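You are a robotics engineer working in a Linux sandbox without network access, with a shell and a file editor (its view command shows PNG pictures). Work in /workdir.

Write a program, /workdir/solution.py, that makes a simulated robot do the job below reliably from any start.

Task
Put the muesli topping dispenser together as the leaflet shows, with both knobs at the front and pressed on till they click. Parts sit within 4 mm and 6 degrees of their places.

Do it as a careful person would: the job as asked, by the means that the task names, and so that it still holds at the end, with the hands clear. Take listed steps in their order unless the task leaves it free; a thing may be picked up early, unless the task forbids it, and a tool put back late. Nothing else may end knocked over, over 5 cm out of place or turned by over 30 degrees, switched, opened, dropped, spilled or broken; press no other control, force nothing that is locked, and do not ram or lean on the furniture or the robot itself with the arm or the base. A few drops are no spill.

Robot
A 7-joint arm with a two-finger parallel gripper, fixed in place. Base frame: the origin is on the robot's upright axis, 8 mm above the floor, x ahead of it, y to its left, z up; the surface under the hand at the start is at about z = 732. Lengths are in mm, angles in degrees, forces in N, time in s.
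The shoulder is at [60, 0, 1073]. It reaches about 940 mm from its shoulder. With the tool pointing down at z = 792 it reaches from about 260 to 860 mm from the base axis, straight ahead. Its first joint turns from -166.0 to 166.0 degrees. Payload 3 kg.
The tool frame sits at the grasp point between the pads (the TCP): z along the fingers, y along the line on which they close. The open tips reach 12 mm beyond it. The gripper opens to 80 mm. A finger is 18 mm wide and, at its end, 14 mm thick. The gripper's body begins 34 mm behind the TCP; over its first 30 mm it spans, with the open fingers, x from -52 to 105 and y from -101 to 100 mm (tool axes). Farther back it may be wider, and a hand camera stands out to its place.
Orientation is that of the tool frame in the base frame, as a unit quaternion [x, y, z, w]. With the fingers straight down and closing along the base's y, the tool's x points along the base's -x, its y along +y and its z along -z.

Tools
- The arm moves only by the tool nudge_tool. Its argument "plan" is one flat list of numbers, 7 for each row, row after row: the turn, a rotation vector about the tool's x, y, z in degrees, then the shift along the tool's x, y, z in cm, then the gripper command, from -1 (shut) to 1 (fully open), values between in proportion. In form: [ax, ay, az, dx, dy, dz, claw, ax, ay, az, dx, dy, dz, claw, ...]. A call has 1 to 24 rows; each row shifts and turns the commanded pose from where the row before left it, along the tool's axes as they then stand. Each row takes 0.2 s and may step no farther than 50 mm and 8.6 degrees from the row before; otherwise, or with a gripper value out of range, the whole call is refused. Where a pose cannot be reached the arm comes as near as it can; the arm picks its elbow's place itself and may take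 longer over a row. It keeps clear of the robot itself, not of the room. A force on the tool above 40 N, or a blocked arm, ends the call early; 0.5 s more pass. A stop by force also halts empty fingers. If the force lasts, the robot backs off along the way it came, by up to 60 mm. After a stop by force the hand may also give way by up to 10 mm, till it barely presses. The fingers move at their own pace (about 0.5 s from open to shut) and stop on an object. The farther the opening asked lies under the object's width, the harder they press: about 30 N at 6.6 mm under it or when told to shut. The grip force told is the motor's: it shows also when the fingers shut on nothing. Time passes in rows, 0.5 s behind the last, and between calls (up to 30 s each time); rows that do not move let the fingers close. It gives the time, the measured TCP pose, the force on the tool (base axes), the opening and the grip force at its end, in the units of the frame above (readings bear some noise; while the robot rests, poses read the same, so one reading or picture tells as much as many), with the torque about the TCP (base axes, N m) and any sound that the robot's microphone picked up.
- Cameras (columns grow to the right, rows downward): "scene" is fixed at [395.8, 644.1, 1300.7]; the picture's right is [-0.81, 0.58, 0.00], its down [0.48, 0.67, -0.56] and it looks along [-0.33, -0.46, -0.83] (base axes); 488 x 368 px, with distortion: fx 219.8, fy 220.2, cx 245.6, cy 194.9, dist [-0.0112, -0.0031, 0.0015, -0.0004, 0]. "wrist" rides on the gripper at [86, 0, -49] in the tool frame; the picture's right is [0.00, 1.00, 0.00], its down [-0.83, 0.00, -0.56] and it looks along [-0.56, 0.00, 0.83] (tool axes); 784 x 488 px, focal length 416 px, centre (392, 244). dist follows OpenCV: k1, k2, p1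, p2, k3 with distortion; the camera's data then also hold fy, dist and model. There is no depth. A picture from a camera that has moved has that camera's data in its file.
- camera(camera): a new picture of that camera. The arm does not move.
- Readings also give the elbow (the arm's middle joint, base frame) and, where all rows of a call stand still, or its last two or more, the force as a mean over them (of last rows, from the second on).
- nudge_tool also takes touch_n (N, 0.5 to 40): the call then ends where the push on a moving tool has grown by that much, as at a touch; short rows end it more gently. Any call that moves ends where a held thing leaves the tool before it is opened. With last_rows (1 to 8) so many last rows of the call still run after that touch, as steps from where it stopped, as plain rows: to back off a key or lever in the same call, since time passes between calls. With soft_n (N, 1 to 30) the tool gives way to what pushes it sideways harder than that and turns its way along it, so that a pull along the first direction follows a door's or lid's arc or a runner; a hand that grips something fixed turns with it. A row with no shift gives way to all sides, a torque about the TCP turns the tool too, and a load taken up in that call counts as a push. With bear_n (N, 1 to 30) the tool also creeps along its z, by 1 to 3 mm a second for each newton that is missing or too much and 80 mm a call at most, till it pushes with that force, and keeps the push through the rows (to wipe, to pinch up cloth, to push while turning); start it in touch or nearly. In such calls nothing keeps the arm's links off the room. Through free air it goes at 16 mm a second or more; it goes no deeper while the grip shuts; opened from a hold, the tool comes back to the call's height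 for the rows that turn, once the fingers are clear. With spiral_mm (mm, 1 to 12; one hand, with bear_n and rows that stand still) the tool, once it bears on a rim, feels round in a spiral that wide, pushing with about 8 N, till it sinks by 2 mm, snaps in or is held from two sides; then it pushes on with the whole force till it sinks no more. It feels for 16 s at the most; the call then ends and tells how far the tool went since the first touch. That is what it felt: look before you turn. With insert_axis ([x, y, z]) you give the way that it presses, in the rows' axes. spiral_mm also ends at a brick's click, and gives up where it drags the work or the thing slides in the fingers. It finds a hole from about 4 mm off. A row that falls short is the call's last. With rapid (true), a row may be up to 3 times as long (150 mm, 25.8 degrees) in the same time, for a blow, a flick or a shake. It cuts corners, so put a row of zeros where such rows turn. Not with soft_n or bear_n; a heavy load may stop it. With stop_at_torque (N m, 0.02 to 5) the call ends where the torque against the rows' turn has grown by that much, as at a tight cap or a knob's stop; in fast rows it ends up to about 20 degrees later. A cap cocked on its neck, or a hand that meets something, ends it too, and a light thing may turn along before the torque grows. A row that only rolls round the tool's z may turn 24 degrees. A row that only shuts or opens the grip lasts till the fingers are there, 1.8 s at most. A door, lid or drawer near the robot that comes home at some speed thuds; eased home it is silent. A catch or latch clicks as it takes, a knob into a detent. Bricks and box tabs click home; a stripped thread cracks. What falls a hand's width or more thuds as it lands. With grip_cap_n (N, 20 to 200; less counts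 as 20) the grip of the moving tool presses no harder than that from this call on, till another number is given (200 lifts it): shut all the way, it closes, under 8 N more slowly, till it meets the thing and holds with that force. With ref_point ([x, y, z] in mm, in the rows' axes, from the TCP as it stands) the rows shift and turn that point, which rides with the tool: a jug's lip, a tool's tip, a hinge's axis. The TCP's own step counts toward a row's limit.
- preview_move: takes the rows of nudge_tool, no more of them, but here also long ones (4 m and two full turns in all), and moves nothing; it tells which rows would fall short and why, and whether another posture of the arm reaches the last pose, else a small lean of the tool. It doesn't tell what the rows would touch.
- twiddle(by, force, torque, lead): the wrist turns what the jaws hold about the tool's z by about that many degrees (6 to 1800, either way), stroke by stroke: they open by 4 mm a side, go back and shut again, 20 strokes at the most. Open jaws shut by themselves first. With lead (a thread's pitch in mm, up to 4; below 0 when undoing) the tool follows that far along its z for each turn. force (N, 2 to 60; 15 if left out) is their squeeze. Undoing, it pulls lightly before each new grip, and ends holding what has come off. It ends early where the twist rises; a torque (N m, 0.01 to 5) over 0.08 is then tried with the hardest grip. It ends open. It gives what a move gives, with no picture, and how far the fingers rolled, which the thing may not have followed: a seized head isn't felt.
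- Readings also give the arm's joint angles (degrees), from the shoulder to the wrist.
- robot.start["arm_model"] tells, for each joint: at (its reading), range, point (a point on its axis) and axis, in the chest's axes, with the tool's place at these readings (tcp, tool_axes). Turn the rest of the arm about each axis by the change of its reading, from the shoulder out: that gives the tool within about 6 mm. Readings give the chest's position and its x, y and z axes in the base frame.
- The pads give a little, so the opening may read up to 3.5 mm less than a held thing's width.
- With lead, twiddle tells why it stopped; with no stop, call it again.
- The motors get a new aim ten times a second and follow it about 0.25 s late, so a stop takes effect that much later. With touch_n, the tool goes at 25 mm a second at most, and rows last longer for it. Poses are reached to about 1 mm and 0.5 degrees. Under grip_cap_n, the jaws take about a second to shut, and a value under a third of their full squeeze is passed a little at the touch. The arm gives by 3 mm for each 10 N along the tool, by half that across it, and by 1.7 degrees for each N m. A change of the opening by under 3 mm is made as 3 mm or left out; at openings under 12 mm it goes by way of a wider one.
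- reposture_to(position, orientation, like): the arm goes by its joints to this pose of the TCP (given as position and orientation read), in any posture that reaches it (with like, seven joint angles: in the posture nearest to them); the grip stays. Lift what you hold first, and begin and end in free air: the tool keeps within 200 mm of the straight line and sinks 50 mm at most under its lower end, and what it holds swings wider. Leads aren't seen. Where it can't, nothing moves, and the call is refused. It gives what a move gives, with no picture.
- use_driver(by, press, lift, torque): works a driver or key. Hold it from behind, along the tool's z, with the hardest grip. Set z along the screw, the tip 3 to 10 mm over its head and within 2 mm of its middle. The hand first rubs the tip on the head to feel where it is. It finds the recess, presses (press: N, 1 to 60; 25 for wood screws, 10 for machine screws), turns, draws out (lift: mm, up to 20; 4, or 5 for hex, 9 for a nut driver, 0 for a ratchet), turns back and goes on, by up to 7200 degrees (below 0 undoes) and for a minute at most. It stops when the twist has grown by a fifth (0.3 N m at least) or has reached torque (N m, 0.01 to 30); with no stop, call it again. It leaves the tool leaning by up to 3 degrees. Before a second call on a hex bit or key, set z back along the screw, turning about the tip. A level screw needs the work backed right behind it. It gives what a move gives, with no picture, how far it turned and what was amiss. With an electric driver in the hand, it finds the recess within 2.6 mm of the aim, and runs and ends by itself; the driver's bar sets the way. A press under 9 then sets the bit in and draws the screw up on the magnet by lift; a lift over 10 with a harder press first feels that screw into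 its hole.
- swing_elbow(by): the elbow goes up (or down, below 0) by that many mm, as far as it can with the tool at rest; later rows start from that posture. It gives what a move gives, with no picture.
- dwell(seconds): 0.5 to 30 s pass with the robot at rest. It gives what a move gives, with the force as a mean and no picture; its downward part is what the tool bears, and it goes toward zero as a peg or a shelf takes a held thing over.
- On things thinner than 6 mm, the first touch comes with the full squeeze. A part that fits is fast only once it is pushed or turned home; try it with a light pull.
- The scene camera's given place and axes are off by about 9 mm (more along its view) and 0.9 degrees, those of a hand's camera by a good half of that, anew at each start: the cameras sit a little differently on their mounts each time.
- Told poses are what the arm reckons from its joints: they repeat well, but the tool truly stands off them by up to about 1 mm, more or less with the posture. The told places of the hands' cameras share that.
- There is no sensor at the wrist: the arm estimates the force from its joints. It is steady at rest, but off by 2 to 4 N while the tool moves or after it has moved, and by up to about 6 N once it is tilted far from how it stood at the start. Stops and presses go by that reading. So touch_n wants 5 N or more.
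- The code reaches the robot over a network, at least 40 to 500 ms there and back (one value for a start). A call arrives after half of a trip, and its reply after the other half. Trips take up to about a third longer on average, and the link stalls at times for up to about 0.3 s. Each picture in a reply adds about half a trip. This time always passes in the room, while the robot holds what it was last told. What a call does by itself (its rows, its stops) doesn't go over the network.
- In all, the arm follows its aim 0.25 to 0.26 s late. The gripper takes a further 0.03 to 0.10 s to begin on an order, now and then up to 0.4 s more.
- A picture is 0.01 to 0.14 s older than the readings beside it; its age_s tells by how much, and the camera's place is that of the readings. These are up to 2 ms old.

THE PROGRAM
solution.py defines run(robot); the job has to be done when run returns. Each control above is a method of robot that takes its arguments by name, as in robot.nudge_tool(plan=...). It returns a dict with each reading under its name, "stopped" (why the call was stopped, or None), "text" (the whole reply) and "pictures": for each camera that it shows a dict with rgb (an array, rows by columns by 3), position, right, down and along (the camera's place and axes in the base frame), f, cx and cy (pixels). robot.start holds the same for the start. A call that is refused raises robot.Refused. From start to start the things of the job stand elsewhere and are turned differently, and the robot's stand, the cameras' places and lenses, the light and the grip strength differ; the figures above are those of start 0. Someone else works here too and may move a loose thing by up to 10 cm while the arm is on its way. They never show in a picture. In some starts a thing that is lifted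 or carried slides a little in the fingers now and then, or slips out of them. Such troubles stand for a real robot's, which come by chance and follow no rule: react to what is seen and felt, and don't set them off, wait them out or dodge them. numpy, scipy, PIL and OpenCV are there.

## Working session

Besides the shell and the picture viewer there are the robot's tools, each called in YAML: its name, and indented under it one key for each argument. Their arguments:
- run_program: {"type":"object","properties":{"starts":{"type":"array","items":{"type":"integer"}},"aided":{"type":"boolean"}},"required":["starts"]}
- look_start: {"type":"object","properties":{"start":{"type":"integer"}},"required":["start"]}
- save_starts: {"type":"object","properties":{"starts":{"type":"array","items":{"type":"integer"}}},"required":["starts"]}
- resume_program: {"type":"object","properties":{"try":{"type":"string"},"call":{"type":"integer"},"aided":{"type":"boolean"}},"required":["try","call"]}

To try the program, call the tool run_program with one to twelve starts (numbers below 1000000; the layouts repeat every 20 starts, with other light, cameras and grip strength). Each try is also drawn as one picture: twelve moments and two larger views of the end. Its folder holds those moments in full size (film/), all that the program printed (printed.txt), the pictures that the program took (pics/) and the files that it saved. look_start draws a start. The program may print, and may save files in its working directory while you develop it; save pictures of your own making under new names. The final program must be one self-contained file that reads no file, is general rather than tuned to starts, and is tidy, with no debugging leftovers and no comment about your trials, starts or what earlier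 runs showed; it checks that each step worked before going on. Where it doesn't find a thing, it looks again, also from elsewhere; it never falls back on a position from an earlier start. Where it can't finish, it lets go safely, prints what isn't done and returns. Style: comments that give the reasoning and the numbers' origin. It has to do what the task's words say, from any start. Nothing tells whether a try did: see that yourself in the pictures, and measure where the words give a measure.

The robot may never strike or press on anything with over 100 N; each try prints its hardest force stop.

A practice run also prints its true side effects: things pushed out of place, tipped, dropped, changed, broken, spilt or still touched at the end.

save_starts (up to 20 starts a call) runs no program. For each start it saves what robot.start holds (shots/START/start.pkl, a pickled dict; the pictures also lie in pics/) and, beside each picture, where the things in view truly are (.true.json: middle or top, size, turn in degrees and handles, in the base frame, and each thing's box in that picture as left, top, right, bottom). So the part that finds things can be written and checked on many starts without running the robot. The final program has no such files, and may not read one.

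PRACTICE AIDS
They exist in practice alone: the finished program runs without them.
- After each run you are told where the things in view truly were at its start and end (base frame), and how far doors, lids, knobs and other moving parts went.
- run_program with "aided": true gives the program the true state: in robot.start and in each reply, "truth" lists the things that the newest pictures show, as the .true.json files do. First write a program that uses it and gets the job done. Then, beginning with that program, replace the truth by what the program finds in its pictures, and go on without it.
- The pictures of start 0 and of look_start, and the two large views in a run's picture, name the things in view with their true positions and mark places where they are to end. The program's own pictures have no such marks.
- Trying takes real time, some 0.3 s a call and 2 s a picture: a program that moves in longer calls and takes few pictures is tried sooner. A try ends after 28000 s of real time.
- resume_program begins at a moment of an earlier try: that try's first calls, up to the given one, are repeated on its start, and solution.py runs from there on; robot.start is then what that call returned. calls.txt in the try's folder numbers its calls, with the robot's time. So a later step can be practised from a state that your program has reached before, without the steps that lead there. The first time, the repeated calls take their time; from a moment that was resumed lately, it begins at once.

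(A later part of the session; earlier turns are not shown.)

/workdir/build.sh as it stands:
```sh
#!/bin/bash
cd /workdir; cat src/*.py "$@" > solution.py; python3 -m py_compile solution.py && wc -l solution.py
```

```bash
cd /workdir && cat src/50_arm.py src/55_grasp.py
```

```text
# ---------------------------------------------------------------- the arm

# Tool axes with the fingers down and the camera looking along +x, and with the fingers along
# +x and the camera on top.
FINGERS_DOWN = np.diag([-1.0, 1.0, -1.0])
FINGERS_LEVEL = np.array([UP, -EY, EX]).T


def is_level(tool):
    return abs(tool.R[2, 2]) < 0.4


class Kinematics:
    """The arm's geometry from robot.start["arm_model"]; all methods take many postures at once."""

    def __init__(self, start):
        model = start["arm_model"]
        chest = Pose(start["chest position"], np.array(start["chest axes"]).T)
        self.at = np.array(model["at"])
        self.low, self.high = np.array(model["range"]).T
        self.points = chest(model["point"])
        self.axes = unit(np.array(model["axis"]) @ chest.R.T)
        self.tool = chest @ Pose(model["tcp"], np.array(model["tool_axes"]).T)
        self.shoulder = self.points[0]

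    def forward(self, q):
        """TCP positions, tool axes, and a point and the axis of each joint."""
        q = np.atleast_2d(q)
        R, shift = np.tile(np.eye(3), (len(q), 1, 1)), np.zeros((len(q), 3))
        points, axes = [], []
        for j in range(7):
            points.append(R @ self.points[j] + shift)
            axes.append(R @ self.axes[j])
            R = R @ turn((q[:, j] - self.at[j])[:, None] * self.axes[j])
            shift = points[-1] - R @ self.points[j]
        return R @ self.tool.p + shift, R @ self.tool.R, np.stack(points, 1), np.stack(axes, 1)

    def pose(self, q):
        p, R = self.forward(q)[:2]
        return Pose(p[0], R[0])

    def solve(self, q, p, R=None):
        """Damped least squares from the postures q to position p (and axes R). 300 mm weigh as 1 rad."""
        q = np.atleast_2d(q).astype(float)
        for _ in range(50):
            tcp, tool_axes, points, axes = self.forward(q)
            error, J = (p - tcp) / 300, np.cross(axes, tcp[:, None] - points) / 300
            if R is not None:
                error = np.hstack([error, np.radians(rotvec_of(R @ tool_axes.transpose(0, 2, 1)))])
                J = np.concatenate([J, axes], 2)
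            arrived = np.linalg.norm(error, axis=1) < 0.003
            if arrived.all():
                break
            damped = J.transpose(0, 2, 1) @ J + 0.003 * np.eye(J.shape[2])
            step = (J @ np.linalg.solve(damped, error[..., None]))[..., 0]
            step *= np.minimum(1, 0.3 / (np.abs(step).max(1, keepdims=True) + 1e-9))
            q = np.clip(q + np.degrees(step), self.low + 2, self.high - 2)
        return q, arrived

    def forearm(self, q):
        """Boxes round the forearm, which bulges to one side along joint 6, and round the wrist."""
        points, axes = (x[0] for x in self.forward(q)[2:])
        frames = [Pose(points[5], np.array([np.cross(axes[5], z), axes[5], z]).T) for z in axes[[4, 6]]]
        return box(-55, 55, -55, 130, -300, 52).placed(frames[0]) + box(-132, 48, -56, 56, -82, 51).placed(frames[1])

    def margin(self, q):
        return np.minimum(q - self.low, self.high - q).min(-1)

    def bearing(self, p):
        return heading(p - self.shoulder)

    def wrist_yaw(self, pose):
        """Turn of a downward tool against the arm's plane, within the last joint's range."""
        flat = pose.R @ FINGERS_DOWN
        yaw = np.degrees(np.arctan2(flat[1, 0] - flat[0, 1], flat[0, 0] + flat[1, 1]))
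        middle = -(self.low[6] + self.high[6]) / 2
        return wrap(yaw - self.bearing(pose.p) - middle) + middle

    def elbow_up(self, pose):
        """An easy posture with the elbow up that reaches the pose, or None."""
        seed = [self.bearing(pose.p), 25, 0, 110, 0, 45, -self.wrist_yaw(pose)]
        q, arrived = self.solve(seed, pose.p, pose.R)
        q = q[0]
        # The arm is straight at 27 degrees of joint 4, and past 75 of joint 5 the wrist flips.
        easy = self.margin(q) > 8 and q[3] > 36 and abs(q[4]) < 75 and q[5] > 4
        return q if arrived[0] and easy else None

    def elbow_out(self, pose):
        """The posture for a level tool that points away, or None: wrist flipped, elbow out to the right."""
        seeds = np.array([self.bearing(pose.p) - 85, 78, 55, 145, 140, 62, -58])
        q, arrived = self.solve(seeds + np.random.default_rng(0).normal(0, 15, (40, 7)), pose.p, pose.R)
        heights = self.forward(q)[2][:, :, 2] - pose.p[2]
        # Elbow and wrist have to stay above the tool, which itself is clear of the table.
        q = q[arrived & (heights[:, 3] > 80) & (heights[:, 4] > 0) & (q[:, 4] > 0)]
        return q[self.margin(q).argmax()] if len(q) else None


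class Arm:
    """Moves in the base frame on top of nudge_tool, whose rows count from the commanded pose."""

    def __init__(self, robot):
        self.robot = robot
        self.kin = Kinematics(robot.start)
        self.claw = 1.0
        self.sounds = []
        self.read(robot.start)
        self.aim = self.pose

    def read(self, reply):
        self.pose = Pose(reply["position"], Rotation.from_quat(reply["orientation"]).as_matrix())
        self.joints = np.array(reply["joint angles"])
        self.force = np.array(reply["wrist_force"])
        self.width = reply["width"]
        if reply.get("heard"):
            self.sounds.append(str(reply["heard"]))
        return reply["stopped"] or ("a pose is out of reach" if "out of reach" in reply["text"] else None)

    def clicked(self):
        return any(word in sound for sound in self.sounds for word in ("snap", "click"))

    def move(self, *waypoints, step=40.0, swing=8.0, rest=0, **options):
        """Straight lines through the waypoints, `step` mm and `swing` degrees a row at most.

        Returns why the robot stopped early, or None.
        """
        path = [self.aim]
        for goal in waypoints:
            start = path[-1]
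            rotation = rotvec_of(start.R.T @ goal.R)
            n = max(1, int(np.ceil(max(start.gap(goal) / step, np.linalg.norm(rotation) / swing))))
            for part in np.arange(1, n + 1) / n:
                path.append(Pose(start.p + (goal.p - start.p) * part, start.R @ turn(rotation * part)))
        path += path[-1:] * rest
        for first in range(0, len(path) - 1, 24):
            piece = path[first:first + 25]
            plan = []
            for a, b in zip(piece, piece[1:]):
                row = a.inv() @ b
                plan += [*rotvec_of(row.R), *row.p / 10, self.claw]
            stopped = self.read(self.robot.nudge_tool(plan=[float(x) for x in plan], **options))
            self.aim = piece[-1]
            if stopped:
                self.aim = self.nearest_on(piece)
                return stopped
        return None

    def nearest_on(self, path):
        """After a stop the commanded pose lies on the path, as far along as the tool got."""
        places = []
        for a, b in zip(path, path[1:]):
            way = b.p - a.p
            part = np.clip((self.pose.p - a.p) @ way / (way @ way + 1e-9), 0, 1)
            places.append(Pose(a.p + way * part, a.R @ turn(rotvec_of(a.R.T @ b.R) * part)))
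        return min(places, key=self.pose.gap)

    def wait(self, seconds=0.5):
        self.read(self.robot.dwell(seconds=seconds))

    def settle(self, goal, **speed):
        """Go to a pose in free air and come to rest on it, taking out any drift of the commanded pose."""
        for _ in range(3):
            stopped = self.move(goal, rest=3, **speed)
            if stopped and self.pose.gap(goal) > 4:
                raise Setback(stopped)
            if self.pose.gap(goal) < 1.5 and np.linalg.norm(rotvec_of(goal.R.T @ self.pose.R)) < 0.7:
                return
            self.wait()
            self.aim = self.pose
        if self.pose.gap(goal) > 4:
            raise Setback("the arm falls short of its goal")

    def grip(self, width):
        self.claw = float(np.clip(width / 40 - 1, -1, 1))
        self.move(self.aim)

    def reposture(self, goal, posture):
        """Change posture in short legs that keep the TCP near the straight line to the goal."""
        for leg_degrees in (30, 16):
            start, origin = self.joints, self.pose.p
            n = int(np.ceil(np.abs(posture - start).max() / leg_degrees))
            try:
                for part in np.arange(1, n) / max(n, 1):
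                    q = self.kin.solve(start + (posture - start) * part, origin + (goal.p - origin) * part)[0][0]
                    self.leg(self.kin.pose(q), q)
                return self.leg(goal, posture)
            except self.robot.Refused:
                continue
        raise Setback("no way into the next posture")

    def leg(self, pose, posture):
        orientation = Rotation.from_matrix(pose.R).as_quat().tolist()
        stopped = self.read(self.robot.reposture_to(position=pose.p.tolist(), orientation=orientation,
                                                    like=posture.tolist()))
        self.aim = self.pose if stopped else pose
        if stopped:
            raise Setback(stopped)

    def raise_elbow(self):
        """With the tool level the forearm's bulge hangs down to the table; tilted by 40 degrees it is 20 mm clear."""
        tilt = angle_between(self.kin.forward(self.joints)[3][0, 5], -UP)
        if is_level(self.pose) and tilt < 36:
            self.read(self.robot.swing_elbow(by=7 * (40 - tilt)))  # 7 mm at the elbow make a degree

    def arc(self, goal, height, step=39):
        """Waypoints of a downward tool: up to `height`, round the shoulder, and down to the goal."""
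        ends = []
        for pose in (self.aim, goal):
            bearing, yaw = self.kin.bearing(pose.p), self.kin.wrist_yaw(pose)
            lean = rotvec_of((turn((bearing + yaw) * UP) @ FINGERS_DOWN).T @ pose.R)
            radius = np.linalg.norm((pose.p - self.kin.shoulder)[:2])
            ends.append(np.array([bearing, yaw, radius, max(height, pose.p[2]), *lean]))
        change = np.abs(ends[1] - ends[0])
        length = np.linalg.norm([np.radians(change[0]) * max(ends[0][2], ends[1][2]), *change[2:4]])
        swing = np.linalg.norm([(ends[1] - ends[0])[:2].sum(), *change[4:]])
        waypoints = []
        for bearing, yaw, radius, z, *lean in np.linspace(*ends, 2 + int(max(length / step, swing / 7.8))):
            p = self.kin.shoulder + turn(bearing * UP) @ EX * radius
            waypoints.append(Pose((*p[:2], z), turn((bearing + yaw) * UP) @ FINGERS_DOWN @ turn(lean)))
        return waypoints + [goal]


def viewpoint(eye, target):
    """The tool pose that puts the hand camera at `eye`, looking at `target`."""
    look = np.asarray(target, float) - eye
    lean = angle_between(TOLD_MOUNT.R[:, 2], UP) - angle_between(look, -UP)
    R = turn(heading(look) * UP) @ FINGERS_DOWN @ turn(lean * EY)
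    return Pose(eye - R @ TOLD_MOUNT.p, R)


# ---------------------------------------------------------------- grasps

ROCK = 7  # degrees that a knob is turned to and fro while it is pressed on
# Where a part can be taken, best first: its width there, the turns of the closing line about the
# part's axis (None: along that axis), and places of the TCP as (sideways, height). The tips reach
# 12 mm past the TCP, which limits the depth on shaft, knob and button.
HOLDS = {"chute": [(56, (90, 270), [(0, 66), (0, 71), (14, 66), (-14, 66), (18, 34), (-18, 34), (0, 28)]),
                   (56, (0, 180), [(18, 67), (-18, 67), (18, 34), (-18, 34)]),  # beside the slots
                   (38, (0, 90, 180, 270), [(0, 8)])],  # the spout
         "wheel": [(8, range(0, 360, 15), [(0, 76), (4, 73), (-4, 73)]),
                   (34.4, range(0, 360, 60), [(3, 44), (-3, 44), (3, 20), (-3, 20)])],  # the paddles
         "knob": [(30, range(0, 360, 30), [(0, 17), (6, 14), (-6, 14), (0, 4)]),
                  (22, [None], [(0, 11), (7, 11), (-7, 11)])],
         "hopper": [(56, range(0, 360, 90), [(0, 102), *itertools.product((18, -18), (104, 60, 22)), (0, 20)])],
         "lid": [(18, range(0, 360, 15), [(0, 26), (0, 30)]),
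                 (56, range(0, 360, 90), [(0, 6), (0, 14), (18, 8), (-18, 8)])]}
SKEWS = (0 * UP, 20 * UP, -20 * UP, 15 * EX, -15 * EX)


class Grasp:
    """A way to take a part, with the part's width there and a cost that ranks it.

    `grip` is the tool's pose in the part's frame once the fingers are shut. Where room is short
    they come down at `pose`, askew to that, and closing turns the part straight.
    """

    def __init__(self, grip, skew, width, cost):
        self.grip, self.pose, self.width = grip, grip @ Pose(R=turn(skew)), width
        self.cost = cost + 12 * skew.any()
        self.opening = min(80.0, width + 14 + 8 * skew.any())


def grasps_of(part, skews):
    """All grasps from above that lean by 50 degrees at most, at any pitch about the closing line."""
    for row, (width, yaws, places) in enumerate(HOLDS[part.kind]):
        for yaw, pitch in itertools.product(yaws, range(-180, 180, 10)):
            sides = turn(90 * EX if yaw is None else yaw * UP)
            R = sides @ FINGERS_DOWN @ turn(pitch * EY)
            _, closing, along = (part.pose.R @ R)[2]
            for (rank, (x, z)), skew in itertools.product(enumerate(places), skews if along < -0.63 else ()):
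                grip = Pose((x * sides[:, 0] + z * UP) * part.scale, R)
                cost = (12 if yaw is None else abs(pitch) / 15) + rank / 3 + row + 5 * abs(closing)
                yield Grasp(grip, skew, width * part.scale, cost)


def way_out(tool):
    """Upwards, as far as that is along the pads' faces."""
    closing = tool.R[:, 1]
    return unit(UP - closing * closing[2])


class Planner:
    """Chooses grasps and places that the arm reaches and at which the hand touches nothing else."""

    def __init__(self, kin, scene):
        self.kin, self.scene = kin, scene
        self.mishaps = []  # tool poses at which something has gone wrong
        self.reserved = Boxes()  # room that is being cleared for the hand

    @property
    def slack(self):
        """A part never sits in the hand quite as planned, so the margins are narrower once it is held."""
        return 2.0 if self.scene.held else 0.0

    def bother(self, tool):
        """A cost for a twisted wrist, and for trying again what has failed."""
        failures = sum(np.linalg.norm((tool.p - p.p)[:2]) < 25 and tool.angle_to(p) < 15 for p in self.mishaps)
        return abs(self.kin.wrist_yaw(tool)) / 70 + 1.5 * failures

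    def obstacles(self, but=None):
        """What the fingers, and what the hand, must not touch. Fingertips may go as low as the part lies."""
        scene = self.scene
        floor = min(2, but.solid.span(UP)[0] - scene.table) if but else 2
        return scene.hulls(but) + scene.ground(floor), scene.hulls() + scene.ground(11) + scene.leaflet()

    def free(self, tool, opening, obstacles=None):
        """Whether fingers and hand are clear at this pose and on their way there."""
        checks = list(zip((fingers(opening), HAND), obstacles or self.obstacles(), (1.5, 3)))
        return all(boxes.placed(tool.moved(height * way_out(tool))).clearance(others) > margin - self.slack
                   for height in (0, 30, 70) for boxes, others, margin in checks)

    def reachable(self, tool, but=None):
        if is_level(tool):  # only facing the stand, with the camera on top
            in_the_way = sum((t.hull for t in self.scene.loose if t is not but), Boxes())
            if tool.angle_to(self.level((0, 0, 0))) > 22 or in_the_way.clearance(self.forecourt(40)) < -self.slack:
                return False
            posture = self.kin.elbow_out(tool)
            return posture is not None and self.kin.margin(posture) > 5 - self.slack
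        if tool.R[2, 2] > -0.55:
            return False
        low, high = (self.kin.elbow_up(tool.moved(z * UP)) for z in (0, 80))
        # A wide margin, since the arm picks its elbow's place itself.
        return (low is not None and high is not None
                and self.kin.forearm(low).clearance(self.scene.hulls()) > 20 - 2 * self.slack)

    def level(self, place):
        """A tool at that place of the stand's frame, pointing at its front with the camera on top."""
        return self.scene.stand.pose @ Pose(place, turn(90 * UP) @ FINGERS_LEVEL)

    def off_body(self, tool):
        """The pose, moved forward where need be: under 382 mm from the shoulder, a level wrist meets the robot."""
        lack = 388 - np.linalg.norm((tool.p - self.kin.shoulder)[:2])
        return tool.moved(lack * self.scene.stand.pose.R[:, 1]) if is_level(tool) and lack > 0 else tool

    def forecourt(self, above):
        """The room in front of the stand that the level hand and wrist take up."""
        return box(-165, 205, -400, -50, above, 300).placed(self.scene.stand.pose)

    def perch(self):
        """A downward pose over the right tray, high enough for the hand to turn any way. Postures change here."""
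        place = self.scene.stand.pose((250, -55, 220))
        near = sum((t.hull for t in self.scene.loose if np.linalg.norm((t.middle - place)[:2]) < 250), self.scene.ground(0))
        return Pose((*place[:2], max(place[2], near.span(UP)[1] + 130)), self.scene.stand.pose.rolled(90).R @ FINGERS_DOWN)

    def gate(self):
        """The level pose at the perch, and its posture."""
        pose = Pose(self.perch().p, self.level((0, 0, 0)).R)
        posture = self.kin.elbow_out(pose)
        if posture is None:
            raise Setback("the stand's front is out of reach")
        return pose, posture

    def tool_at(self, seat, held, opening, but=None):
        """The best tool pose that brings a held part into a seat, turned any way that looks the same, or None."""
        tools = [seat.rolled(a) @ held.pose.inv() for a in range(0, 360, held.shape.period)]
        obstacles = self.obstacles(but)
        for tool in sorted(tools, key=self.bother):
            rocked = [(tool @ held.pose).rolled(a) @ held.pose.inv() for a in (-ROCK, ROCK) if held.kind == "knob"]
            if all(self.free(pose, opening, obstacles) for pose in (tool, *rocked)) and self.reachable(tool, but):
                return tool
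        return None

    def grasp(self, part, seat=None):
        """The best grasp of a loose part; with a seat, one that also serves to fit it there."""
        obstacles = self.obstacles(but=part)
        grasps = grasps_of(part, SKEWS[:1] if seat else SKEWS)
        for grasp in sorted(grasps, key=lambda g: g.cost + self.bother(part.pose @ g.pose)):
            tool, held = part.pose @ grasp.pose, part.at(grasp.grip.inv())
            if self.free(tool, grasp.opening, obstacles) and self.reachable(tool):
                if seat is None or self.tool_at(seat, held, grasp.opening, part):
                    return grasp
        return None

    def blockers(self, parts, seat):
        """Loose things without which, singly or in twos, one of the parts could be taken."""
        for count, part in itertools.product((1, 2), parts):
            others = [t for t in self.scene.loose if t is not part and t.kind != "rest"]
            near = [t for t in others if min(t.pose.gap(part.pose), t.pose.gap(self.scene.stand.pose) - 60) < 170]
            for removed in itertools.combinations(near, count):
                scene = copy.copy(self.scene)
                scene.loose = [t for t in scene.loose if t not in removed]
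                grasp = Planner(self.kin, scene).grasp(part, seat)
                if grasp:
                    self.reserved = (HAND + fingers(grasp.opening)).placed(part.pose @ grasp.pose)
                    yield from removed
        self.reserved = Boxes()

    def spare_places(self, part):
        """Up to ten bare places, best those on a tray where no tall thing stands within the hand's span of a low one."""
        scene, ranked, places = self.scene, [], []
        taken = scene.hulls() + self.forecourt(0) + self.reserved
        for place in scene.bare:
            if post(1, 0, 125).placed(Pose(place)).clearance(taken) > 45:
                others = [(np.linalg.norm((t.middle - place)[:2]), t.shape.height + part.shape.height) for t in scene.things()]
                crowding = sum(max(0, 60 + heights / 2 - distance) for distance, heights in others)
                off_tray = max(0, np.linalg.norm((scene.trays - place)[:, :2], axis=1).min() - 130)
                stretch = max(0, np.linalg.norm((place - self.kin.shoulder)[:2]) - 600)
                ranked.append((crowding + off_tray + stretch / 4, *place))
        for _, *place in sorted(ranked):
            if all(np.linalg.norm(other - place) > 30 for other in places):
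                places.append(np.array(place))
        return places[:10]

    def parking(self, held, opening):
        """A tool pose that sets the held part down out of the way, as nearly upright as the hand allows."""
        scene = self.scene
        for rest in (t for t in scene.loose if t.kind == "rest" and held.kind == "wheel"):
            for side in (LEFT, RIGHT):
                hole = Pose(rest.point(side * REST_HOLE_X, 0, REST_HOLE_FLOOR))
                tool = self.tool_at(hole, held, opening)
                if tool and held.at(hole).hull.clearance(scene.hulls(but=rest)) > 2:
                    return tool
        axis = held.pose.R[:, 2]
        upright = wrap(180 - np.degrees(np.arctan2(axis[0], axis[2])))  # the tool's lean that would right it
        for most, place, yaw in itertools.product((55, 45, 35, 25), self.spare_places(held), (0, -45, 45, -90, 90, 180)):
            R = turn((self.kin.bearing(place) + yaw) * UP) @ FINGERS_DOWN @ turn(np.clip(upright, -most, most) * EY)
            touching = -held.at(Pose(R=R) @ held.pose).hull.span(UP)[0]
            height = max(touching, 15 - HAND.span(R[2])[0], 4 - fingers(opening).span(R[2])[0])
            tool = Pose(place + height * UP - (R @ held.middle) * (1, 1, 0), R)
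            if height - touching < 15 and self.free(tool, opening) and self.reachable(tool):
                return tool
        return None
```

```bash
cd /workdir && cat src/60_job.py
```

```text
# ---------------------------------------------------------------- the job

TOLD_TABLE = 732  # only the level of the first search; the stand's pictures give the true height
TOUCH = 9  # N; the force reading is off by up to 6 N
# How far a part travels from its first possible contact until it is home.
ENTRY = {"chute": SPOUT, "wheel": 72 - AXLE_HEIGHT + 17.5, "knob": KNOB_BORE, "hopper": COLLAR, "lid": PLUG}
# Forces on a knob in N, (along the shaft, down). The loose stand slides at 12 N or more, and
# bearing down adds about half of that force to its hold. The sum stays under the arm's 40 N.
PRESSES = ((9, 3), (12, 7), (15, 11), (18, 16), (20, 20), (23, 24), (25, 25), (28, 22), (31, 17))


class Job:
    def __init__(self, robot):
        self.robot, self.arm = robot, Arm(robot)
        self.mount = TOLD_MOUNT
        self.scene = self.planner = None
        self.grasp = None  # of the held part
        self.refusals = 0  # how often the held part has not gone in
        self.stand_lost = True

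    # ------------------------------------------------------------ looking

    def picture(self):
        self.arm.wait()  # at rest, so that the tool's pose as read holds for the picture
        return self.robot.camera(camera="wrist")["pictures"]["wrist"]

    def look(self):
        """A new view, in which the held part is measured and the loose ones are checked."""
        view = View(self.picture(), self.arm.pose, self.mount, fingers(self.arm.width))
        if self.scene:
            if self.scene.held:
                self.measure_held(view)
            self.scene.check_loose(view)
        return view

    def feel_held(self):
        """Raises if the fingers have closed on air, 3.5 mm being the pads' give."""
        held = self.scene and self.scene.held
        if held and self.arm.width < self.grasp.width - 4.5:
            self.scene.held = None
            self.scene.doubts.append(self.arm.pose(held.middle))
            raise Setback(f"the {held.kind} has slipped out")

    def measure_held(self, view):
        """The pads fix all but a slide along their faces and a turn about their closing line."""
        self.feel_held()
        held, others = self.scene.held, self.scene.solids()
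        part = held.at(view.tool @ held.pose)
        roll = {"wheel": 3, "lid": 1}.get(held.kind, 0.3)
        steady = fit(part, [view], others, (0.4, 0.4, 0.4), (0.3, 0.6, roll), frame=view.tool)[0]
        slid = fit(part, [view], others, (3, 0.3, 3), (0.3, 5, 2 * roll), frame=view.tool)[0]
        has_slid = support(slid, [view], others)[0] > support(steady, [view], others)[0] + 0.07
        part = slid if has_slid else steady
        held.pose = view.tool.inv() @ part.pose
        view.blockers += part.solid.placed(Pose(), grow=1.5)

    def look_from(self, eye, target):
        """A view from there or, where the arm can't go, from nearer to the robot."""
        towards_robot = self.arm.kin.shoulder + 450 * unit((eye - self.arm.kin.shoulder) * (1, 1, 0)) - eye
        for share in (0, 0.25, 0.5, 0.75, 1):
            goal = viewpoint(eye + share * towards_robot, target + share * towards_robot * (0.5, 0.5, 0))
            clear = not self.scene or self.planner.free(goal.moved(-self.hang() * UP), 80)
            if clear and self.arm.kin.elbow_up(goal) is not None:
                self.travel(goal)
                if self.arm.claw < 0.8 and not self.scene.held:
                    self.arm.grip(80)  # out of the picture's middle
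                return self.look()
        raise Setback("a viewpoint is out of reach")

    def calibrate_on_pads(self, pictures):
        """The camera sits up to a centimetre off its told place; the open fingers in its view tell by how much."""
        views, nothing = [View(p, Pose(), TOLD_MOUNT, Boxes()) for p in pictures], Boxes()
        tries = [fit(Thing("pads", Pose(p), 1), views, nothing, (3, 3, 3))[0]
                 for p in itertools.product((-7, 0, 7), repeat=3)]
        pads = max(tries, key=lambda t: np.prod(support(t, views, nothing)))
        pads = fit(pads, views, nothing, (0.5, 0.5, 0.5), (0.5, 0.5, 0.5))[0]
        self.mount = TOLD_MOUNT.moved(-pads.pose.p)

    def find_stand(self):
        """Sweeps the table until a picture shows the stand and a closer look bears that out."""
        arm, nothing = self.arm, Boxes()
        for bearing in (30, 55, 5, 80, -20, -50, 110, -80):
            p = arm.kin.shoulder + 420 * turn(bearing * UP) @ EX
            self.travel(Pose((*p[:2], TOLD_TABLE + 340), turn(bearing * UP) @ FINGERS_DOWN))
            if not self.scene:
                self.calibrate_on_pads([self.robot.start["pictures"]["wrist"], self.picture()])
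            view = self.look()
            plan = Plan([view], p + 180 * turn(bearing * UP) @ EX, 480, cell=3.0)
            guesses = [fit(c, [view], nothing, (4, 4, 10), (0, 0, 2), 0.03)[0] for scale in (0.95, 1.05)
                       for c in plan.candidates(Thing("stand", Pose(), scale), [TOLD_TABLE + 6], 2)]
            for stand in sorted(guesses, key=lambda t: support(t, [view], nothing))[-1:]:
                if support(stand, [view], self.load_on(stand))[0] > 0.62 and self.measure_stand(stand, view):
                    return
        raise Setback("the stand is not to be seen")

    def load_on(self, stand):
        """What would hide a stand there, if the fitted parts have come along with it."""
        if not self.scene:
            return Boxes()
        load = sum((part.solid for part in self.scene.seated.values()), Boxes())
        return load.placed(stand.pose @ self.scene.stand.pose.inv())

    def measure_stand(self, stand, far_view):
        """Three views from different sides give the stand's place, the kit's scale and the camera's tilt."""
        views = []
        for eye in ((-130, -110, 270), (0, -160, 270), (130, -110, 270)):
            eye = np.multiply(eye, 1.5 if self.scene else 1)  # later on there may be towers to clear
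            views.append(self.look_from(stand.pose(eye), stand.middle))
            stand = fit(stand, views, self.load_on(stand), (4, 4, 8), (0, 0, 1), 0.02)[0]
        views.append(far_view)
        stand, error = fit(stand, views, self.load_on(stand), (1, 1, 1), (0, 0, 0.3), 0.005, (0.1, 0.5))
        for view in views:
            view.camera = view.tool @ error @ self.mount
        if support(stand, views, self.load_on(stand))[0] < 0.68:
            return False
        if self.scene:
            self.scene.anchor = stand.pose
            self.scene.move_stand(stand.pose)
        else:
            self.mount, self.scene = error @ self.mount, Scene(stand)
            self.planner = Planner(self.arm.kin, self.scene)
            for side in (RIGHT, LEFT):  # the trays flank the stand
                self.survey_tray(stand.pose((300 * side, 0, 0)))
        self.stand_lost = False
        return True

    def survey(self, centre, fallen=True):
        """Looks at a place from three sides and brings the scene up to date there."""
        scene = self.scene
        centre = np.array([*centre[:2], scene.table + 30])
        frame = Pose(centre).rolled(self.arm.kin.bearing(centre))
        height = max(320, scene.hulls().span(UP)[1] - centre[2] + self.hang() + 90)
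        views = [self.look_from(frame((x, y, height)), centre) for x, y in ((-180, -110), (-180, 110), (-100, 0))]
        if np.linalg.norm((scene.stand.middle - centre)[:2]) < 200:
            self.stand_lost = not scene.check_seats(views, final=True)
        for thing in list(scene.loose):
            if np.linalg.norm((thing.middle - centre)[:2]) < 150 and scene.follow(thing, views) < STILL_THERE:
                scene.lose(thing)
        scene.search(views, centre, fallen)
        scene.doubts = [p for p in scene.doubts if np.linalg.norm((p - centre)[:2]) > 100 and any(map(scene.missing, KIT))]
        return views

    def survey_tray(self, guess):
        scene = self.scene
        views = self.survey(guess, fallen=False)
        scene.note_bare_places(views, guess)
        for view in views:
            view.blockers += scene.hulls().placed(Pose(), grow=4)
            scene.backdrop.append(view)
        near = [t.middle for t in scene.loose if np.linalg.norm(t.middle - guess) < 200]
        scene.trays.append(np.mean([guess, *near], axis=0))

    def hunt(self, kind):
        """Surveys the whole table, patch by patch, until a part of that kind turns up."""
        lacking = self.scene.missing(kind)
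        for y, x in itertools.product((0, -220, 170), (0, 280, -280, 520, -520)):
            self.survey(self.scene.stand.pose((x, y, 0)))
            if self.scene.missing(kind) < lacking:
                return True
        return False

    def check_seats(self, views, older=(), final=False):
        """Raises unless everything is still as the scene has it."""
        self.stand_lost = not self.scene.check_seats(views, older, final)
        if self.stand_lost or self.scene.doubts:
            raise Setback("something is not where it was")

    # ------------------------------------------------------------ moving

    def hang(self):
        """How far the held part or the leaning hand may reach below the TCP."""
        held = self.scene and self.scene.held
        return max(40, held.hull.span(UP)[1] + 5) if held else 40

    def travel(self, goal):
        """To a pose in free air, over all things on the way, changing posture where the goal needs it."""
        arm = self.arm
        if is_level(arm.aim) != is_level(goal):
            gate, posture = self.planner.gate()
            perch = self.planner.perch()
            self.travel(perch if is_level(goal) else gate)
            if is_level(goal):
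                arm.reposture(gate, posture)
            else:
                arm.reposture(perch, arm.kin.elbow_up(perch))
        if is_level(goal):
            arm.raise_elbow()
        else:
            step = 25 if self.scene and self.scene.held else 39  # a part that slips out shall not be flung
            stopped = arm.move(*arm.arc(goal, self.safe_height(goal), step), step=step + 1)
            if stopped:
                raise Setback(stopped)
        arm.settle(goal, step=25)

    def safe_height(self, goal):
        """30 mm over all that stands within 190 mm of the way: 130 for the hand and 60 for the thing."""
        if not self.scene:
            return min(goal.p[2], self.arm.aim.p[2])
        way = np.array([pose.p[:2] for pose in self.arm.arc(goal, 0)])
        near = [t for t in self.scene.things() if np.linalg.norm(way - t.middle[:2], axis=1).min() < 190]
        return max([self.scene.table + 90] + [t.hull.span(UP)[1] for t in near]) + self.hang() + 30

    def feel_to(self, goal, overshoot=0.0):
        """A guarded straight move whose last 3 mm are slow. Returns by how much it fell short."""
        arm = self.arm
        way = unit(goal.p - arm.aim.p)
        slow = [goal.moved(d * way) for d in np.arange(-3, overshoot + 0.5)]
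        arm.move(*slow, step=5, rest=3, touch_n=TOUCH)
        self.feel_held()
        return float((goal.p - arm.pose.p) @ way)

    def let_go(self):
        """Opens just enough, and withdraws. Returns the part where it was left."""
        arm, part = self.arm, self.scene.held
        part.pose, self.scene.held = arm.pose @ part.pose, None
        arm.move(arm.pose)  # takes the load off, or the arm would spring on as the fingers open
        arm.grip(self.grasp.opening)
        way = -self.scene.stand.pose.R[:, 1] if is_level(arm.aim) else UP
        arm.move(arm.aim.moved(10 * way), self.planner.off_body(arm.aim.moved(65 * way)), step=12, rest=3)
        return part

    # ------------------------------------------------------------ handling

    def pick(self, part, grasp):
        arm, scene = self.arm, self.scene
        goal = part.pose @ grasp.pose
        way = way_out(goal)
        clear = part.hull.span(UP)[1] + 6 - fingers(grasp.opening).placed(goal).span(UP)[0]
        self.travel(goal.moved((clear + 55) * way))
        arm.grip(grasp.opening)
        views = []
        for near in (False, True):  # the second look comes as late as can be: someone may move the part
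            if near:
                arm.settle((part.pose @ grasp.pose).moved(clear * way), step=15)
            views.append(self.look())
            if not scene.follow(part, views[-1:], views[:-1]) >= STILL_THERE:
                scene.lose(part)
            if scene.doubts:
                raise Setback("something has been moved")
        short = self.feel_to(part.pose @ grasp.pose)
        if short < 5:
            if short > 2:  # a fingertip is on a tray's rim, say; the pads still cover enough
                arm.move(arm.pose.moved(way), rest=2)
            arm.grip(0)
            if -4 < arm.width - grasp.width < 2.5:
                return self.lift(part, grasp)
            arm.grip(grasp.opening)
        scene.lose(part)
        raise Setback(f"the fingers have missed the {part.kind}")

    def lift(self, part, grasp):
        arm = self.arm
        # Closing has centred the part and turned its sides flat to the pads.
        p = grasp.grip.inv().p + (arm.pose.inv() @ part.pose @ grasp.pose).p * (1, 0, 1)
        self.scene.forget(part)
        self.scene.held, self.grasp, self.refusals = part.at(Pose(p, grasp.grip.R.T)), grasp, 0
        stopped = arm.move(arm.aim.moved(30 * way_out(arm.aim)), step=8)
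        if stopped:
            raise Setback(stopped)

    def set_down(self):
        """Puts the held part aside, and finds it again as it has come to rest."""
        self.arm.wait()
        self.look()
        goal = self.planner.parking(self.scene.held, self.grasp.opening)
        if goal is None:
            self.scene.doubts.append(self.arm.pose.p)
            raise Setback("no room to set a part down")
        self.travel(goal.moved(30 * UP))
        self.look()
        if self.scene.doubts:
            raise Setback("something has been moved")
        self.feel_to(goal)
        self.scene.doubts.append(self.let_go().middle)

    def aim_at(self, step):
        tool = self.planner.tool_at(self.scene.seat(step), self.scene.held, self.grasp.opening)
        if tool is None:
            raise Setback(f"the {step[0]} can't be fitted as it is held")
        return tool

    def install(self, step):
        """Brings the held part to its seat, measures both there, and fits it."""
        arm, scene = self.arm, self.scene
        kind, bay = step
        right, back, _ = scene.stand.pose.R.T
        way, entry = -back if kind == "knob" else UP, ENTRY[kind] * scene.stand.scale
        goal = self.aim_at(step)
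        # From right over the seat the part hides it, so the first look is from one side.
        aside = -bay * BAY_X * right - 30 * back if is_level(goal) else 25 * UP - 30 * unit(goal.R[:, 0] * (1, 1, 0))
        self.travel(self.planner.off_body(goal.moved((entry + 18) * way + aside)))
        views = [self.look()]
        self.check_seats(views)
        across = np.cross(way, right)
        for offset in (0 * right, 1.5 * across, -1.5 * across, 1.5 * right, -1.5 * right):
            arm.settle(self.planner.off_body(self.aim_at(step).moved((entry + 14) * way)), step=15)
            arm.raise_elbow()
            self.check_seats([self.look()], views)
            goal = self.aim_at(step).moved(offset)
            arm.settle(goal.moved((entry + 5) * way), step=8)
            if self.press_knob(goal, step) if kind == "knob" else self.feel_to(goal, overshoot=1) < 2.5:
                break
            arm.move(goal.moved((entry + 5) * way), step=8)
            views = []
        else:
            self.refusals += 1
            scene.doubts.append(goal.p)
            raise Setback(f"the {kind} doesn't go in")
        scene.seated[step] = self.let_go()
        scene.suspected.clear()
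        self.check_seats([self.look()])

    def press_knob(self, goal, step):
        """Slides the knob on and presses until it clicks, rocking it so that friction in the bore takes no share."""
        arm, scene = self.arm, self.scene
        back, scale = scene.stand.pose.R[:, 1], scene.stand.scale
        # The push first takes the wheel through its end play, up to the chute's back wall.
        home = goal.moved(2.4 * scale * back)
        idle, arm.sounds = arm.force, []
        if self.feel_to(home) > 7:
            return False
        axis, give, angle = (goal @ scene.held.pose).p, arm.aim.p - goal.p, ROCK

        def rocked(degrees):
            return Pose(axis + give, turn(degrees * back)) @ Pose(-axis) @ goal

        for push, down in np.repeat(PRESSES, 2, axis=0):
            if arm.clicked() or (arm.pose.p - home.p) @ back > 12:
                break
            lack = push * back - down * UP + (arm.force - idle)
            # The arm gives by 0.3 mm a newton along the tool and by half that across it.
            for way in (back, UP):
                give = give + 0.15 * (1 + (goal.R[:, 2] @ way) ** 2) * np.clip(lack @ way, -5.5, 5.5) * way
            angle = -angle
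            if arm.move(rocked(angle), swing=3, rest=2):
                break
        give = arm.pose.p - goal.p
        arm.move(rocked(angle), rocked(0), step=3, swing=3, rest=3)
        self.feel_held()
        if not arm.clicked():
            return False
        scene.clicked.add(step[1])
        # A light pull, which also frees the paddles from the wall.
        arm.move(goal.moved(((arm.pose.p - goal.p) @ back - 2.4 * scale) * back), step=1, rest=3)
        return True

    # ------------------------------------------------------------ the whole

    def fetch(self, step):
        """Picks up a part for this step, or one that has to be set down anew before that can be done."""
        scene, planner, seat = self.scene, self.planner, self.scene.seat(step)
        # The lowest first, since a wheel that stands free on its stub is easily knocked over; then the nearest.
        parts = sorted((t for t in scene.loose if t.kind == step[0]),
                       key=lambda t: t.pose.p[2] + 0.02 * np.linalg.norm(t.middle - self.arm.kin.shoulder))
        for part in parts:
            grasp = planner.grasp(part, seat)
            if grasp:
                return self.pick(part, grasp)
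        for part in itertools.chain(planner.blockers(parts, seat), parts, planner.blockers(parts, None)):
            grasp = planner.grasp(part)
            if grasp:
                self.pick(part, grasp)
                return self.set_down()
        scene.lose(parts[0])
        raise Setback(f"there is no way to take the {step[0]}")

    def inspect(self):
        """A last look at the whole from two sides, which also takes the hand clear of it."""
        stand = self.scene.stand
        views = [self.look_from(stand.pose((x, -250, 370)), stand.point(0, 0, 130)) for x in (70, -70)]
        self.check_seats(views, final=True)

    def open_steps(self):
        return [step for step in STEPS if not self.scene or step not in self.scene.seated]

    def advance(self):
        """Does the one thing that is due. False when there is nothing more to do."""
        scene, steps = self.scene, self.open_steps()
        if self.stand_lost:
            self.find_stand()
        elif scene.doubts:
            self.survey(scene.doubts[0])
        elif not steps:
            self.inspect()
            return False
        elif scene.held:
            due = scene.held.kind == steps[0][0] and self.refusals < 2
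            if due and self.planner.tool_at(scene.seat(steps[0]), scene.held, self.grasp.opening):
                self.install(steps[0])
            else:
                self.set_down()
        elif not (scene.missing(steps[0][0]) and self.hunt(steps[0][0])):
            if not any(t.kind == steps[0][0] for t in scene.loose):
                return False
            self.fetch(steps[0])
        return True

    def work(self):
        setbacks = 0
        for _ in range(120):  # a run without mishaps takes 22 turns
            try:
                self.feel_held()
                if setbacks > 25 or not self.advance():
                    break
            except (Setback, self.robot.Refused) as reason:
                print(f"Looking again: {reason}.")
                setbacks += 1
                self.arm.wait(1.0)
                if self.planner:
                    self.planner.mishaps.append(self.arm.pose)

    def withdraw(self):
        """Sets down what the hand still holds, and lifts the hand clear of everything."""
        for _ in range(3):
            try:
                self.scene.doubts.clear()
                if self.scene.held:
                    self.set_down()
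                return self.travel(self.planner.perch().moved(60 * UP))
            except (Setback, self.robot.Refused) as reason:
                print(f"While withdrawing: {reason}.")


def run(robot):
    job = Job(robot)
    job.work()
    if job.scene and job.open_steps():
        job.withdraw()
    left = [f"the {'left' if bay == LEFT else 'right'} {kind}" for kind, bay in job.open_steps()]
    print(f"Not fitted: {', '.join(left)}." if left else "The dispenser is assembled and both knobs have clicked.")
```

```bash
cd /workdir && ./build.sh dev/debug.py && cat dev/mc.py | head -150
```

```text
1791 solution.py
"""Offline: drop parts in my own box models and see whether the planner can recover."""
import sys; A=sys.argv[1:]; sys.argv=['x']
exec(open('/workdir/dev/t_park.py').read()); exec(compile(open('/workdir/src/60_job.py').read(),'/workdir/src/60_job.py','exec'))
import mujoco
from collections import Counter
np.set_printoptions(precision=0)
def geoms(B,extra=''):
    return ''.join('<geom type="box" pos="%f %f %f" size="%f %f %f" quat="%f %f %f %f" %s/>'%(*c/1e3,*h/1e3,*np.roll(Rotation.from_matrix(a).as_quat(),1),extra) for c,h,a in zip(B.centres,B.halves,B.axes))
def cyl(r,z0,z1,s): return '<geom type="cylinder" size="%f" fromto="0 0 %f 0 0 %f"/>'%(r*s/1e3,z0*s/1e3,z1*s/1e3)
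def body(t):
    s=t.scale; G=lambda B:geoms(B.placed(Pose(),s))
    if t.kind=='wheel': return cyl(4,0,80,s)+G(sum((box(-17.2,17.2,-1.35,1.35,10,54,y) for y in (0,60,120)),Boxes()))
    if t.kind=='knob': return G(sum((box(-15,15,-4.02,4.02,0,22,y) for y in range(0,180,30)),Boxes()))
    if t.kind=='lid': return cyl(9.1,11,29,s)+G(post(28,8,11)+post(23,0,8))
    if t.kind=='hopper': return G(sum((box(25,28,-27,27,9,114,y)+box(20,23,-23,23,0,9,y) for y in range(0,360,90)),Boxes()))
    if t.kind=='rest': return G(box(-85,85,-26,26,0,6)+box(-85,85,5,26,0,16)+box(-85,85,-26,-5,0,16)+box(-47,47,-26,26,0,16)+box(57,85,-26,26,0,16)+box(-85,-57,-26,26,0,16))
    return G(t.shape.solid)
def pq(P): return 'pos="%f %f %f" quat="%f %f %f %f"'%(*P.p/1e3,*np.roll(Rotation.from_matrix(P.R).as_quat(),1))
def drop(sc,part,v=(0,0,0),w=(0,0,0)):
    I=sc.stand.pose.inv(); B=box(-900,900,-215,500,-30,0)+box(-200,200,0,5,0,270).placed(Pose(195*EY,turn(-19*EX)))
    for c in sc.trays:
        T=box(-135,135,-165,165,0,4)+box(-135,-130,-165,165,0,12)+box(130,135,-165,165,0,12)+box(-135,135,-165,-160,0,12)+box(-135,135,160,165,0,12)
        B+=T.placed(Pose(I(c)*(1,1,0)))
    x='<mujoco><option timestep="0.001"/><default><geom solref="0.005 1" friction="0.6 0.005 0.0001"/></default><worldbody>'+geoms(B)+''.join('<body %s>%s</body>'%(pq(I@t.pose),body(t)) for t in sc.things())
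    m=mujoco.MjModel.from_xml_string(x+'<body %s><freejoint/>%s</body></worldbody></mujoco>'%(pq(I@part.pose),body(part))); d=mujoco.MjData(m); d.qvel[:]=[*I.R@np.array(v)/1e3,*w]
    mujoco.mj_step(m,d,2500)
    return part.at(sc.stand.pose@Pose(d.qpos[:3]*1e3,Rotation.from_quat(np.roll(d.qpos[3:],-1)).as_matrix()))
class FakeArm: pass
Scene.lose=lambda s,t: None
class Fake(Job):
    def __init__(s,sc,kin):
        s.scene=sc; s.planner=Planner(kin,sc); s.arm=FakeArm(); s.arm.kin=kin; s.story=[]; s.refusals=0; s.stand_lost=False; s.downs=0; s.rng=np.random.default_rng(1)
    def loc(s,t): return '%s%s t%.0f'%(t.kind,s.scene.stand.pose.inv()(t.middle),angle_between(t.pose.R[:,2],UP))
    def pick(s,part,g):
        s.tool=part.pose@g.pose; s.scene.forget(part); s.scene.held=part.at(Pose(s.rng.normal(0,.4,3),turn(s.rng.normal(0,.4,3)))@g.grip.inv()); s.grasp=g
    def set_down(s):
        T=s.planner.parking(s.scene.held,s.grasp.opening)
        if T is None: raise Setback('no room')
        p=drop(s.scene,s.scene.held.at((T@s.scene.held.pose).moved(4.5*UP))); s.scene.held=None; s.scene.add(p); s.story.append('park '+s.loc(p)); s.downs+=1
        if s.downs>10: raise Setback('endless')
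    def install(s,step):
        s.scene.seated[step]=s.scene.held.at(s.scene.seat(step)); s.scene.held=None
    def inspect(s): pass
    def hunt(s,k): return False
RS=['018_start4','021_start10','021_start8','021_start33','027_start1','027_start0','027_start3','027_start5','022_start2','022_start34']
def trial(i,kinds=None):
    rng=np.random.default_rng(i); sc,kin=scene_of(RS[i%len(RS)]); J=Fake(sc,kin); steps=[s for s in STEPS if not kinds or s[0] in kinds]; step=steps[rng.integers(len(steps))]
    while not(J.open_steps()[0]==step and sc.held and sc.held.kind==step[0]): J.advance()
    T0=J.tool; T1=J.aim_at(step); level=is_level(T1); u=rng.random(); top=max(T0.p[2]+80,T1.p[2]+ENTRY[step[0]]+43 if not level else 0)
    if u<.5: where='lift'; T=T0.moved(rng.uniform(20,top-T0.p[2])*UP); v=60*UP
    else:
        end=J.planner.perch() if level else Pose((*T1.p[:2],top),T1.R); a=Pose((*T0.p[:2],top),T0.R); f=rng.random(); where='carry'
        if level and u>.7: where='level'; a=J.planner.gate()[0]; end=T1.moved((ENTRY[step[0]]+14)*(UP if step[0]=='wheel' else -T1.R[:,2]))
        T=Pose(a.p+f*(end.p-a.p),a.R@turn(f*rotvec_of(a.R.T@end.R))); v=125*unit(end.p-a.p)
    part=drop(sc,sc.held.at(T@sc.held.pose),v,rng.normal(0,2.5,3)); sc.held=None; J.story=[]; J.downs=0; first=J.loc(part)
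    if part.middle[2]<sc.table-5: return step[0],where,'floor',first,J
    sc.add(part)
    try:
        while J.advance(): pass
        return step[0],where,'ok' if not J.open_steps() else 'stuck',first,J
    except Setback as e: return step[0],where,str(e)[:15],first,J
def why(J):
    sc,P=J.scene,J.planner; step=J.open_steps()[0]
    for part in [t for t in sc.loose if t.kind==step[0]]:
        C=Counter()
        for g in grasps_of(part,SKEWS):
            T=part.pose@g.pose; F=fingers(g.opening).placed(T); H=HAND.placed(T)
            C['fground' if F.clearance(sc.ground(2))<1.5 else 'hground' if H.clearance(sc.ground(11))<3 else 'hself' if H.clearance(part.hull)<3 else 'finger' if F.clearance(sc.hulls(part))<1.5 else 'hand' if H.clearance(sc.hulls())<3 else 'leaflet' if H.clearance(sc.leaflet())<3 else 'way' if not P.free(T,g.opening,P.obstacles(part)) else 'ik' if P.kin.elbow_up(T) is None else 'forearm' if not P.reachable(T) else 'ok']+=1
        print(J.loc(part),dict(C))
if A and A[0]=='why':
    ims=[]
    for i in A[1:]:
        r=trial(int(i.split(':')[0]),i.split(':')[1:]); print(i,end=' '); why(r[4]); sc=r[4].scene; im=np.full((230,480,3),255,np.uint8); cv2.putText(im,i,(3,14),0,.5,(0,0,0))
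        for t in sc.things():
            B=t.hull.placed(sc.stand.pose.inv())
            for c,h,a in zip(B.centres,B.halves,B.axes):
                P=(c+(np.array(list(itertools.product((-1,1),repeat=3)))*h)@a.T)[:,:2]*(.55,-.55)+(240,115)
                cv2.polylines(im,[cv2.convexHull(P.astype(np.int32))],True,(255,0,0) if t in sc.loose and t.kind==r[0] else (0,0,0))
        ims.append(im)
    ims+=[0*im]*(-len(ims)%3); Image.fromarray(np.vstack([np.hstack(ims[k:k+3]) for k in range(0,len(ims),3)])).save('/tmp/a.png')
if A and A[0].isdigit():
    C=Counter(); D=Counter()
    for i in range(int(A[0]),int(A[1])):
        t0=time.time(); k,where,res,first,J=trial(i,A[2:]); C[k,res]+=1; D[J.downs]+=1
        if res!='ok' or J.downs>3: print(i,RS[i%len(RS)][9:],where,first,'=>',res,J.downs,'; '.join(J.story[:3]).replace('  ',' '),'%.0fs'%(time.time()-t0),flush=True)
    print(sorted(C.items()),sorted(D.items()))
```

run_program:
  starts: [33,8,4,10]
  aided: true

```text
start 33: the program ran to its end; ended at 230 s after 146 calls; force stops 0; side effects: none; picture: runs/029_start33/film.png
truly, at the start (base frame, mm): cream chute middle [481.0, 351.0, 771.0], turned 14.0 degrees; green paddle wheel middle [473.0, -217.0, 781.0], turned -94.0 degrees; clear hopper middle [555.0, 308.0, 791.0], turned -16.0 degrees; hopper lid middle [570.0, -224.0, 751.0], turned -94.0 degrees; cream chute middle [481.0, 244.0, 771.0], turned 32.0 degrees; green paddle wheel middle [466.0, -315.0, 781.0], turned -94.0 degrees; clear hopper middle [571.0, 235.0, 791.0], turned -102.0 degrees; hopper lid middle [562.0, -322.0, 751.0], turned -94.0 degrees; black knob middle [376.0, -210.0, 748.0], turned 86.0 degrees; black knob middle [369.0, -307.0, 748.0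], turned 86.0 degrees; chute tray middle [522.0, 300.0, 739.0], turned -102.0 degrees
truly, at the end (base frame, mm): cream chute middle [529.0, 57.0, 821.0], turned 85.0 degrees; green paddle wheel middle [520.0, 58.0, 828.0], turned 85.0 degrees; clear hopper middle [555.0, 308.0, 791.0], turned -16.0 degrees; hopper lid middle [570.0, -224.0, 751.0], turned -94.0 degrees; cream chute middle [520.0, -42.0, 821.0], turned -95.0 degrees; green paddle wheel middle [466.0, -315.0, 781.0], turned -94.0 degrees; clear hopper middle [571.0, 235.0, 791.0], turned -102.0 degrees; hopper lid middle [562.0, -322.0, 751.0], turned -94.0 degrees; black knob middle [376.0, -210.0, 748.0], turned 86.0 degrees; black knob middle [369.0, -307.0, 748.0], turned 86.0 degrees; dispenser stand middle [519.0, 8.0, 770.0], turned -95.0 degrees; chute tray middle [522.0, 300.0, 739.0], turned -102.0 degrees; wheel rest middle [469.0, -266.0, 745.0], turned -94.0 degrees; wheel tray middle [469.0, -266.0, 739.0], turned -94.0 degrees; topping dispenser leaflet middle [878.0, -53.0, 858.0], turned -99.0 degrees
134 a pose is out of reach.
136 a pose is out of reach.
138 a pose is out of reach.
140 a pose is out of reach.
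142 a pose is out of reach.
144 a pose is out of reach.
146 a pose is out of reach.
CUT

start 8: the program ran to its end; ended at 476 s after 323 calls; force stops 0; side effects: md hopper0 is still touched; picture: runs/029_start8/film.png
truly, at the start (base frame, mm): cream chute middle [296.0, 667.0, 788.0], turned -72.0 degrees; green paddle wheel middle [653.0, 259.0, 798.0], turned -50.0 degrees; clear hopper middle [335.0, 748.0, 809.0], turned -142.0 degrees; hopper lid middle [721.0, 317.0, 766.0], turned -50.0 degrees; cream chute middle [360.0, 600.0, 788.0], turned -57.0 degrees; green paddle wheel middle [722.0, 177.0, 798.0], turned -50.0 degrees; clear hopper middle [409.0, 672.0, 809.0], turned -110.0 degrees; hopper lid middle [790.0, 235.0, 766.0], turned -50.0 degrees; black knob middle [585.0, 201.0, 762.0], turned 130.0 degrees; black knob middle [654.0, 119.0, 762.0], turned 130.0 degrees; dispenser stand middle [541.0, 450.0, 787.0], turned -55.0 degrees; wheel rest middle [687.0, 218.0, 759.0], turned -50.0 degrees
truly, at the end (base frame, mm): cream chute middle [515.0, 499.0, 842.0], turned -55.0 degrees; green paddle wheel middle [508.0, 493.0, 850.0], turned 125.0 degrees; clear hopper middle [332.0, 740.0, 1003.0], turned -142.0 degrees; cream chute middle [576.0, 409.0, 842.0], turned -55.0 degrees; clear hopper middle [576.0, 410.0, 929.0], turned -145.0 degrees; black knob middle [476.0, 470.0, 850.0], turned -55.0 degrees; black knob middle [537.0, 381.0, 850.0], turned -55.0 degrees; chute tray middle [375.0, 680.0, 752.0], turned -57.0 degrees
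300 a pose is out of reach.
313 a pose is out of reach.
315 a pose is out of reach.
317 a pose is out of reach.
319 a pose is out of reach.
321 a pose is out of reach.
323 a pose is out of reach.
CUT

start 4: the program ran to its end; ended at 723 s after 458 calls; force stops 0; side effects: none; picture: runs/029_start4/film.png
truly, at the start (base frame, mm): cream chute middle [155.0, 622.0, 778.0], turned -37.0 degrees; green paddle wheel middle [634.0, 276.0, 788.0], turned -38.0 degrees; clear hopper middle [207.0, 672.0, 798.0], turned 131.0 degrees; hopper lid middle [690.0, 355.0, 757.0], turned -38.0 degrees; cream chute middle [253.0, 587.0, 778.0], turned 128.0 degrees; green paddle wheel middle [715.0, 213.0, 788.0], turned -38.0 degrees; clear hopper middle [326.0, 647.0, 798.0], turned -37.0 degrees; hopper lid middle [778.0, 286.0, 757.0], turned -38.0 degrees; black knob middle [571.0, 203.0, 753.0], turned 142.0 degrees; black knob middle [659.0, 134.0, 753.0], turned 142.0 degrees; wheel rest middle [675.0, 244.0, 750.0], turned -38.0 degrees; wheel tray middle [675.0, 244.0, 744.0], turned -38.0 degrees
truly, at the end (base frame, mm): cream chute middle [508.0, 423.0, 829.0], turned -43.0 degrees; green paddle wheel middle [428.0, 487.0, 836.0], turned 137.0 degrees; clear hopper middle [508.0, 423.0, 911.0], turned 137.0 degrees; hopper lid middle [432.0, 494.0, 974.0], turned 47.0 degrees; cream chute middle [433.0, 493.0, 829.0], turned 136.0 degrees; green paddle wheel middle [503.0, 417.0, 836.0], turned 137.0 degrees; clear hopper middle [432.0, 493.0, 911.0], turned -44.0 degrees; hopper lid middle [508.0, 424.0, 974.0], turned -43.0 degrees; black knob middle [403.0, 460.0, 836.0], turned -43.0 degrees; black knob middle [478.0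, 390.0, 836.0], turned -43.0 degrees; dispenser stand middle [467.0, 454.0, 777.0], turned -43.0 degrees; chute tray middle [241.0, 635.0, 744.0], turned -37.0 degrees
281 something is not where it was.
394 a pose is out of reach.
458 The dispenser is assembled and both knobs have clicked.

start 10: the program ran to its end; ended at 934 s after 577 calls; force stops 0; side effects: none; picture: runs/029_start10/film.png
truly, at the start (base frame, mm): cream chute middle [290.0, 544.0, 776.0], turned 27.0 degrees; green paddle wheel middle [757.0, 151.0, 786.0], turned -52.0 degrees; clear hopper middle [381.0, 603.0, 796.0], turned -44.0 degrees; hopper lid middle [831.0, 211.0, 756.0], turned -52.0 degrees; cream chute middle [414.0, 521.0, 776.0], turned -30.0 degrees; green paddle wheel middle [744.0, 72.0, 780.0], turned -100.0 degrees; clear hopper middle [450.0, 582.0, 796.0], turned -38.0 degrees; hopper lid middle [894.0, 131.0, 756.0], turned -52.0 degrees; black knob middle [683.0, 93.0, 752.0], turned 128.0 degrees; black knob middle [746.0, 14.0, 752.0], turned 128.0 degrees
truly, at the end (base frame, mm): cream chute middle [615.0, 336.0, 826.0], turned -47.0 degrees; green paddle wheel middle [609.0, 331.0, 833.0], turned 133.0 degrees; clear hopper middle [616.0, 337.0, 906.0], turned -137.0 degrees; hopper lid middle [616.0, 337.0, 967.0], turned 43.0 degrees; cream chute middle [548.0, 408.0, 826.0], turned -47.0 degrees; green paddle wheel middle [543.0, 403.0, 833.0], turned 134.0 degrees; clear hopper middle [547.0, 409.0, 906.0], turned -47.0 degrees; hopper lid middle [547.0, 409.0, 967.0], turned -46.0 degrees; black knob middle [517.0, 379.0, 833.0], turned -47.0 degrees; black knob middle [583.0, 306.0, 833.0], turned -47.0 degrees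; dispenser stand middle [578.0, 368.0, 775.0], turned -47.0 degrees; chute tray middle [369.0, 570.0, 744.0], turned -38.0 degrees
310 something is not where it was.
357 something is not where it was.
384 something is not where it was.
447 the lid doesn't go in.
498 the lid doesn't go in.
577 The dispenser is assembled and both knobs have clicked.
```

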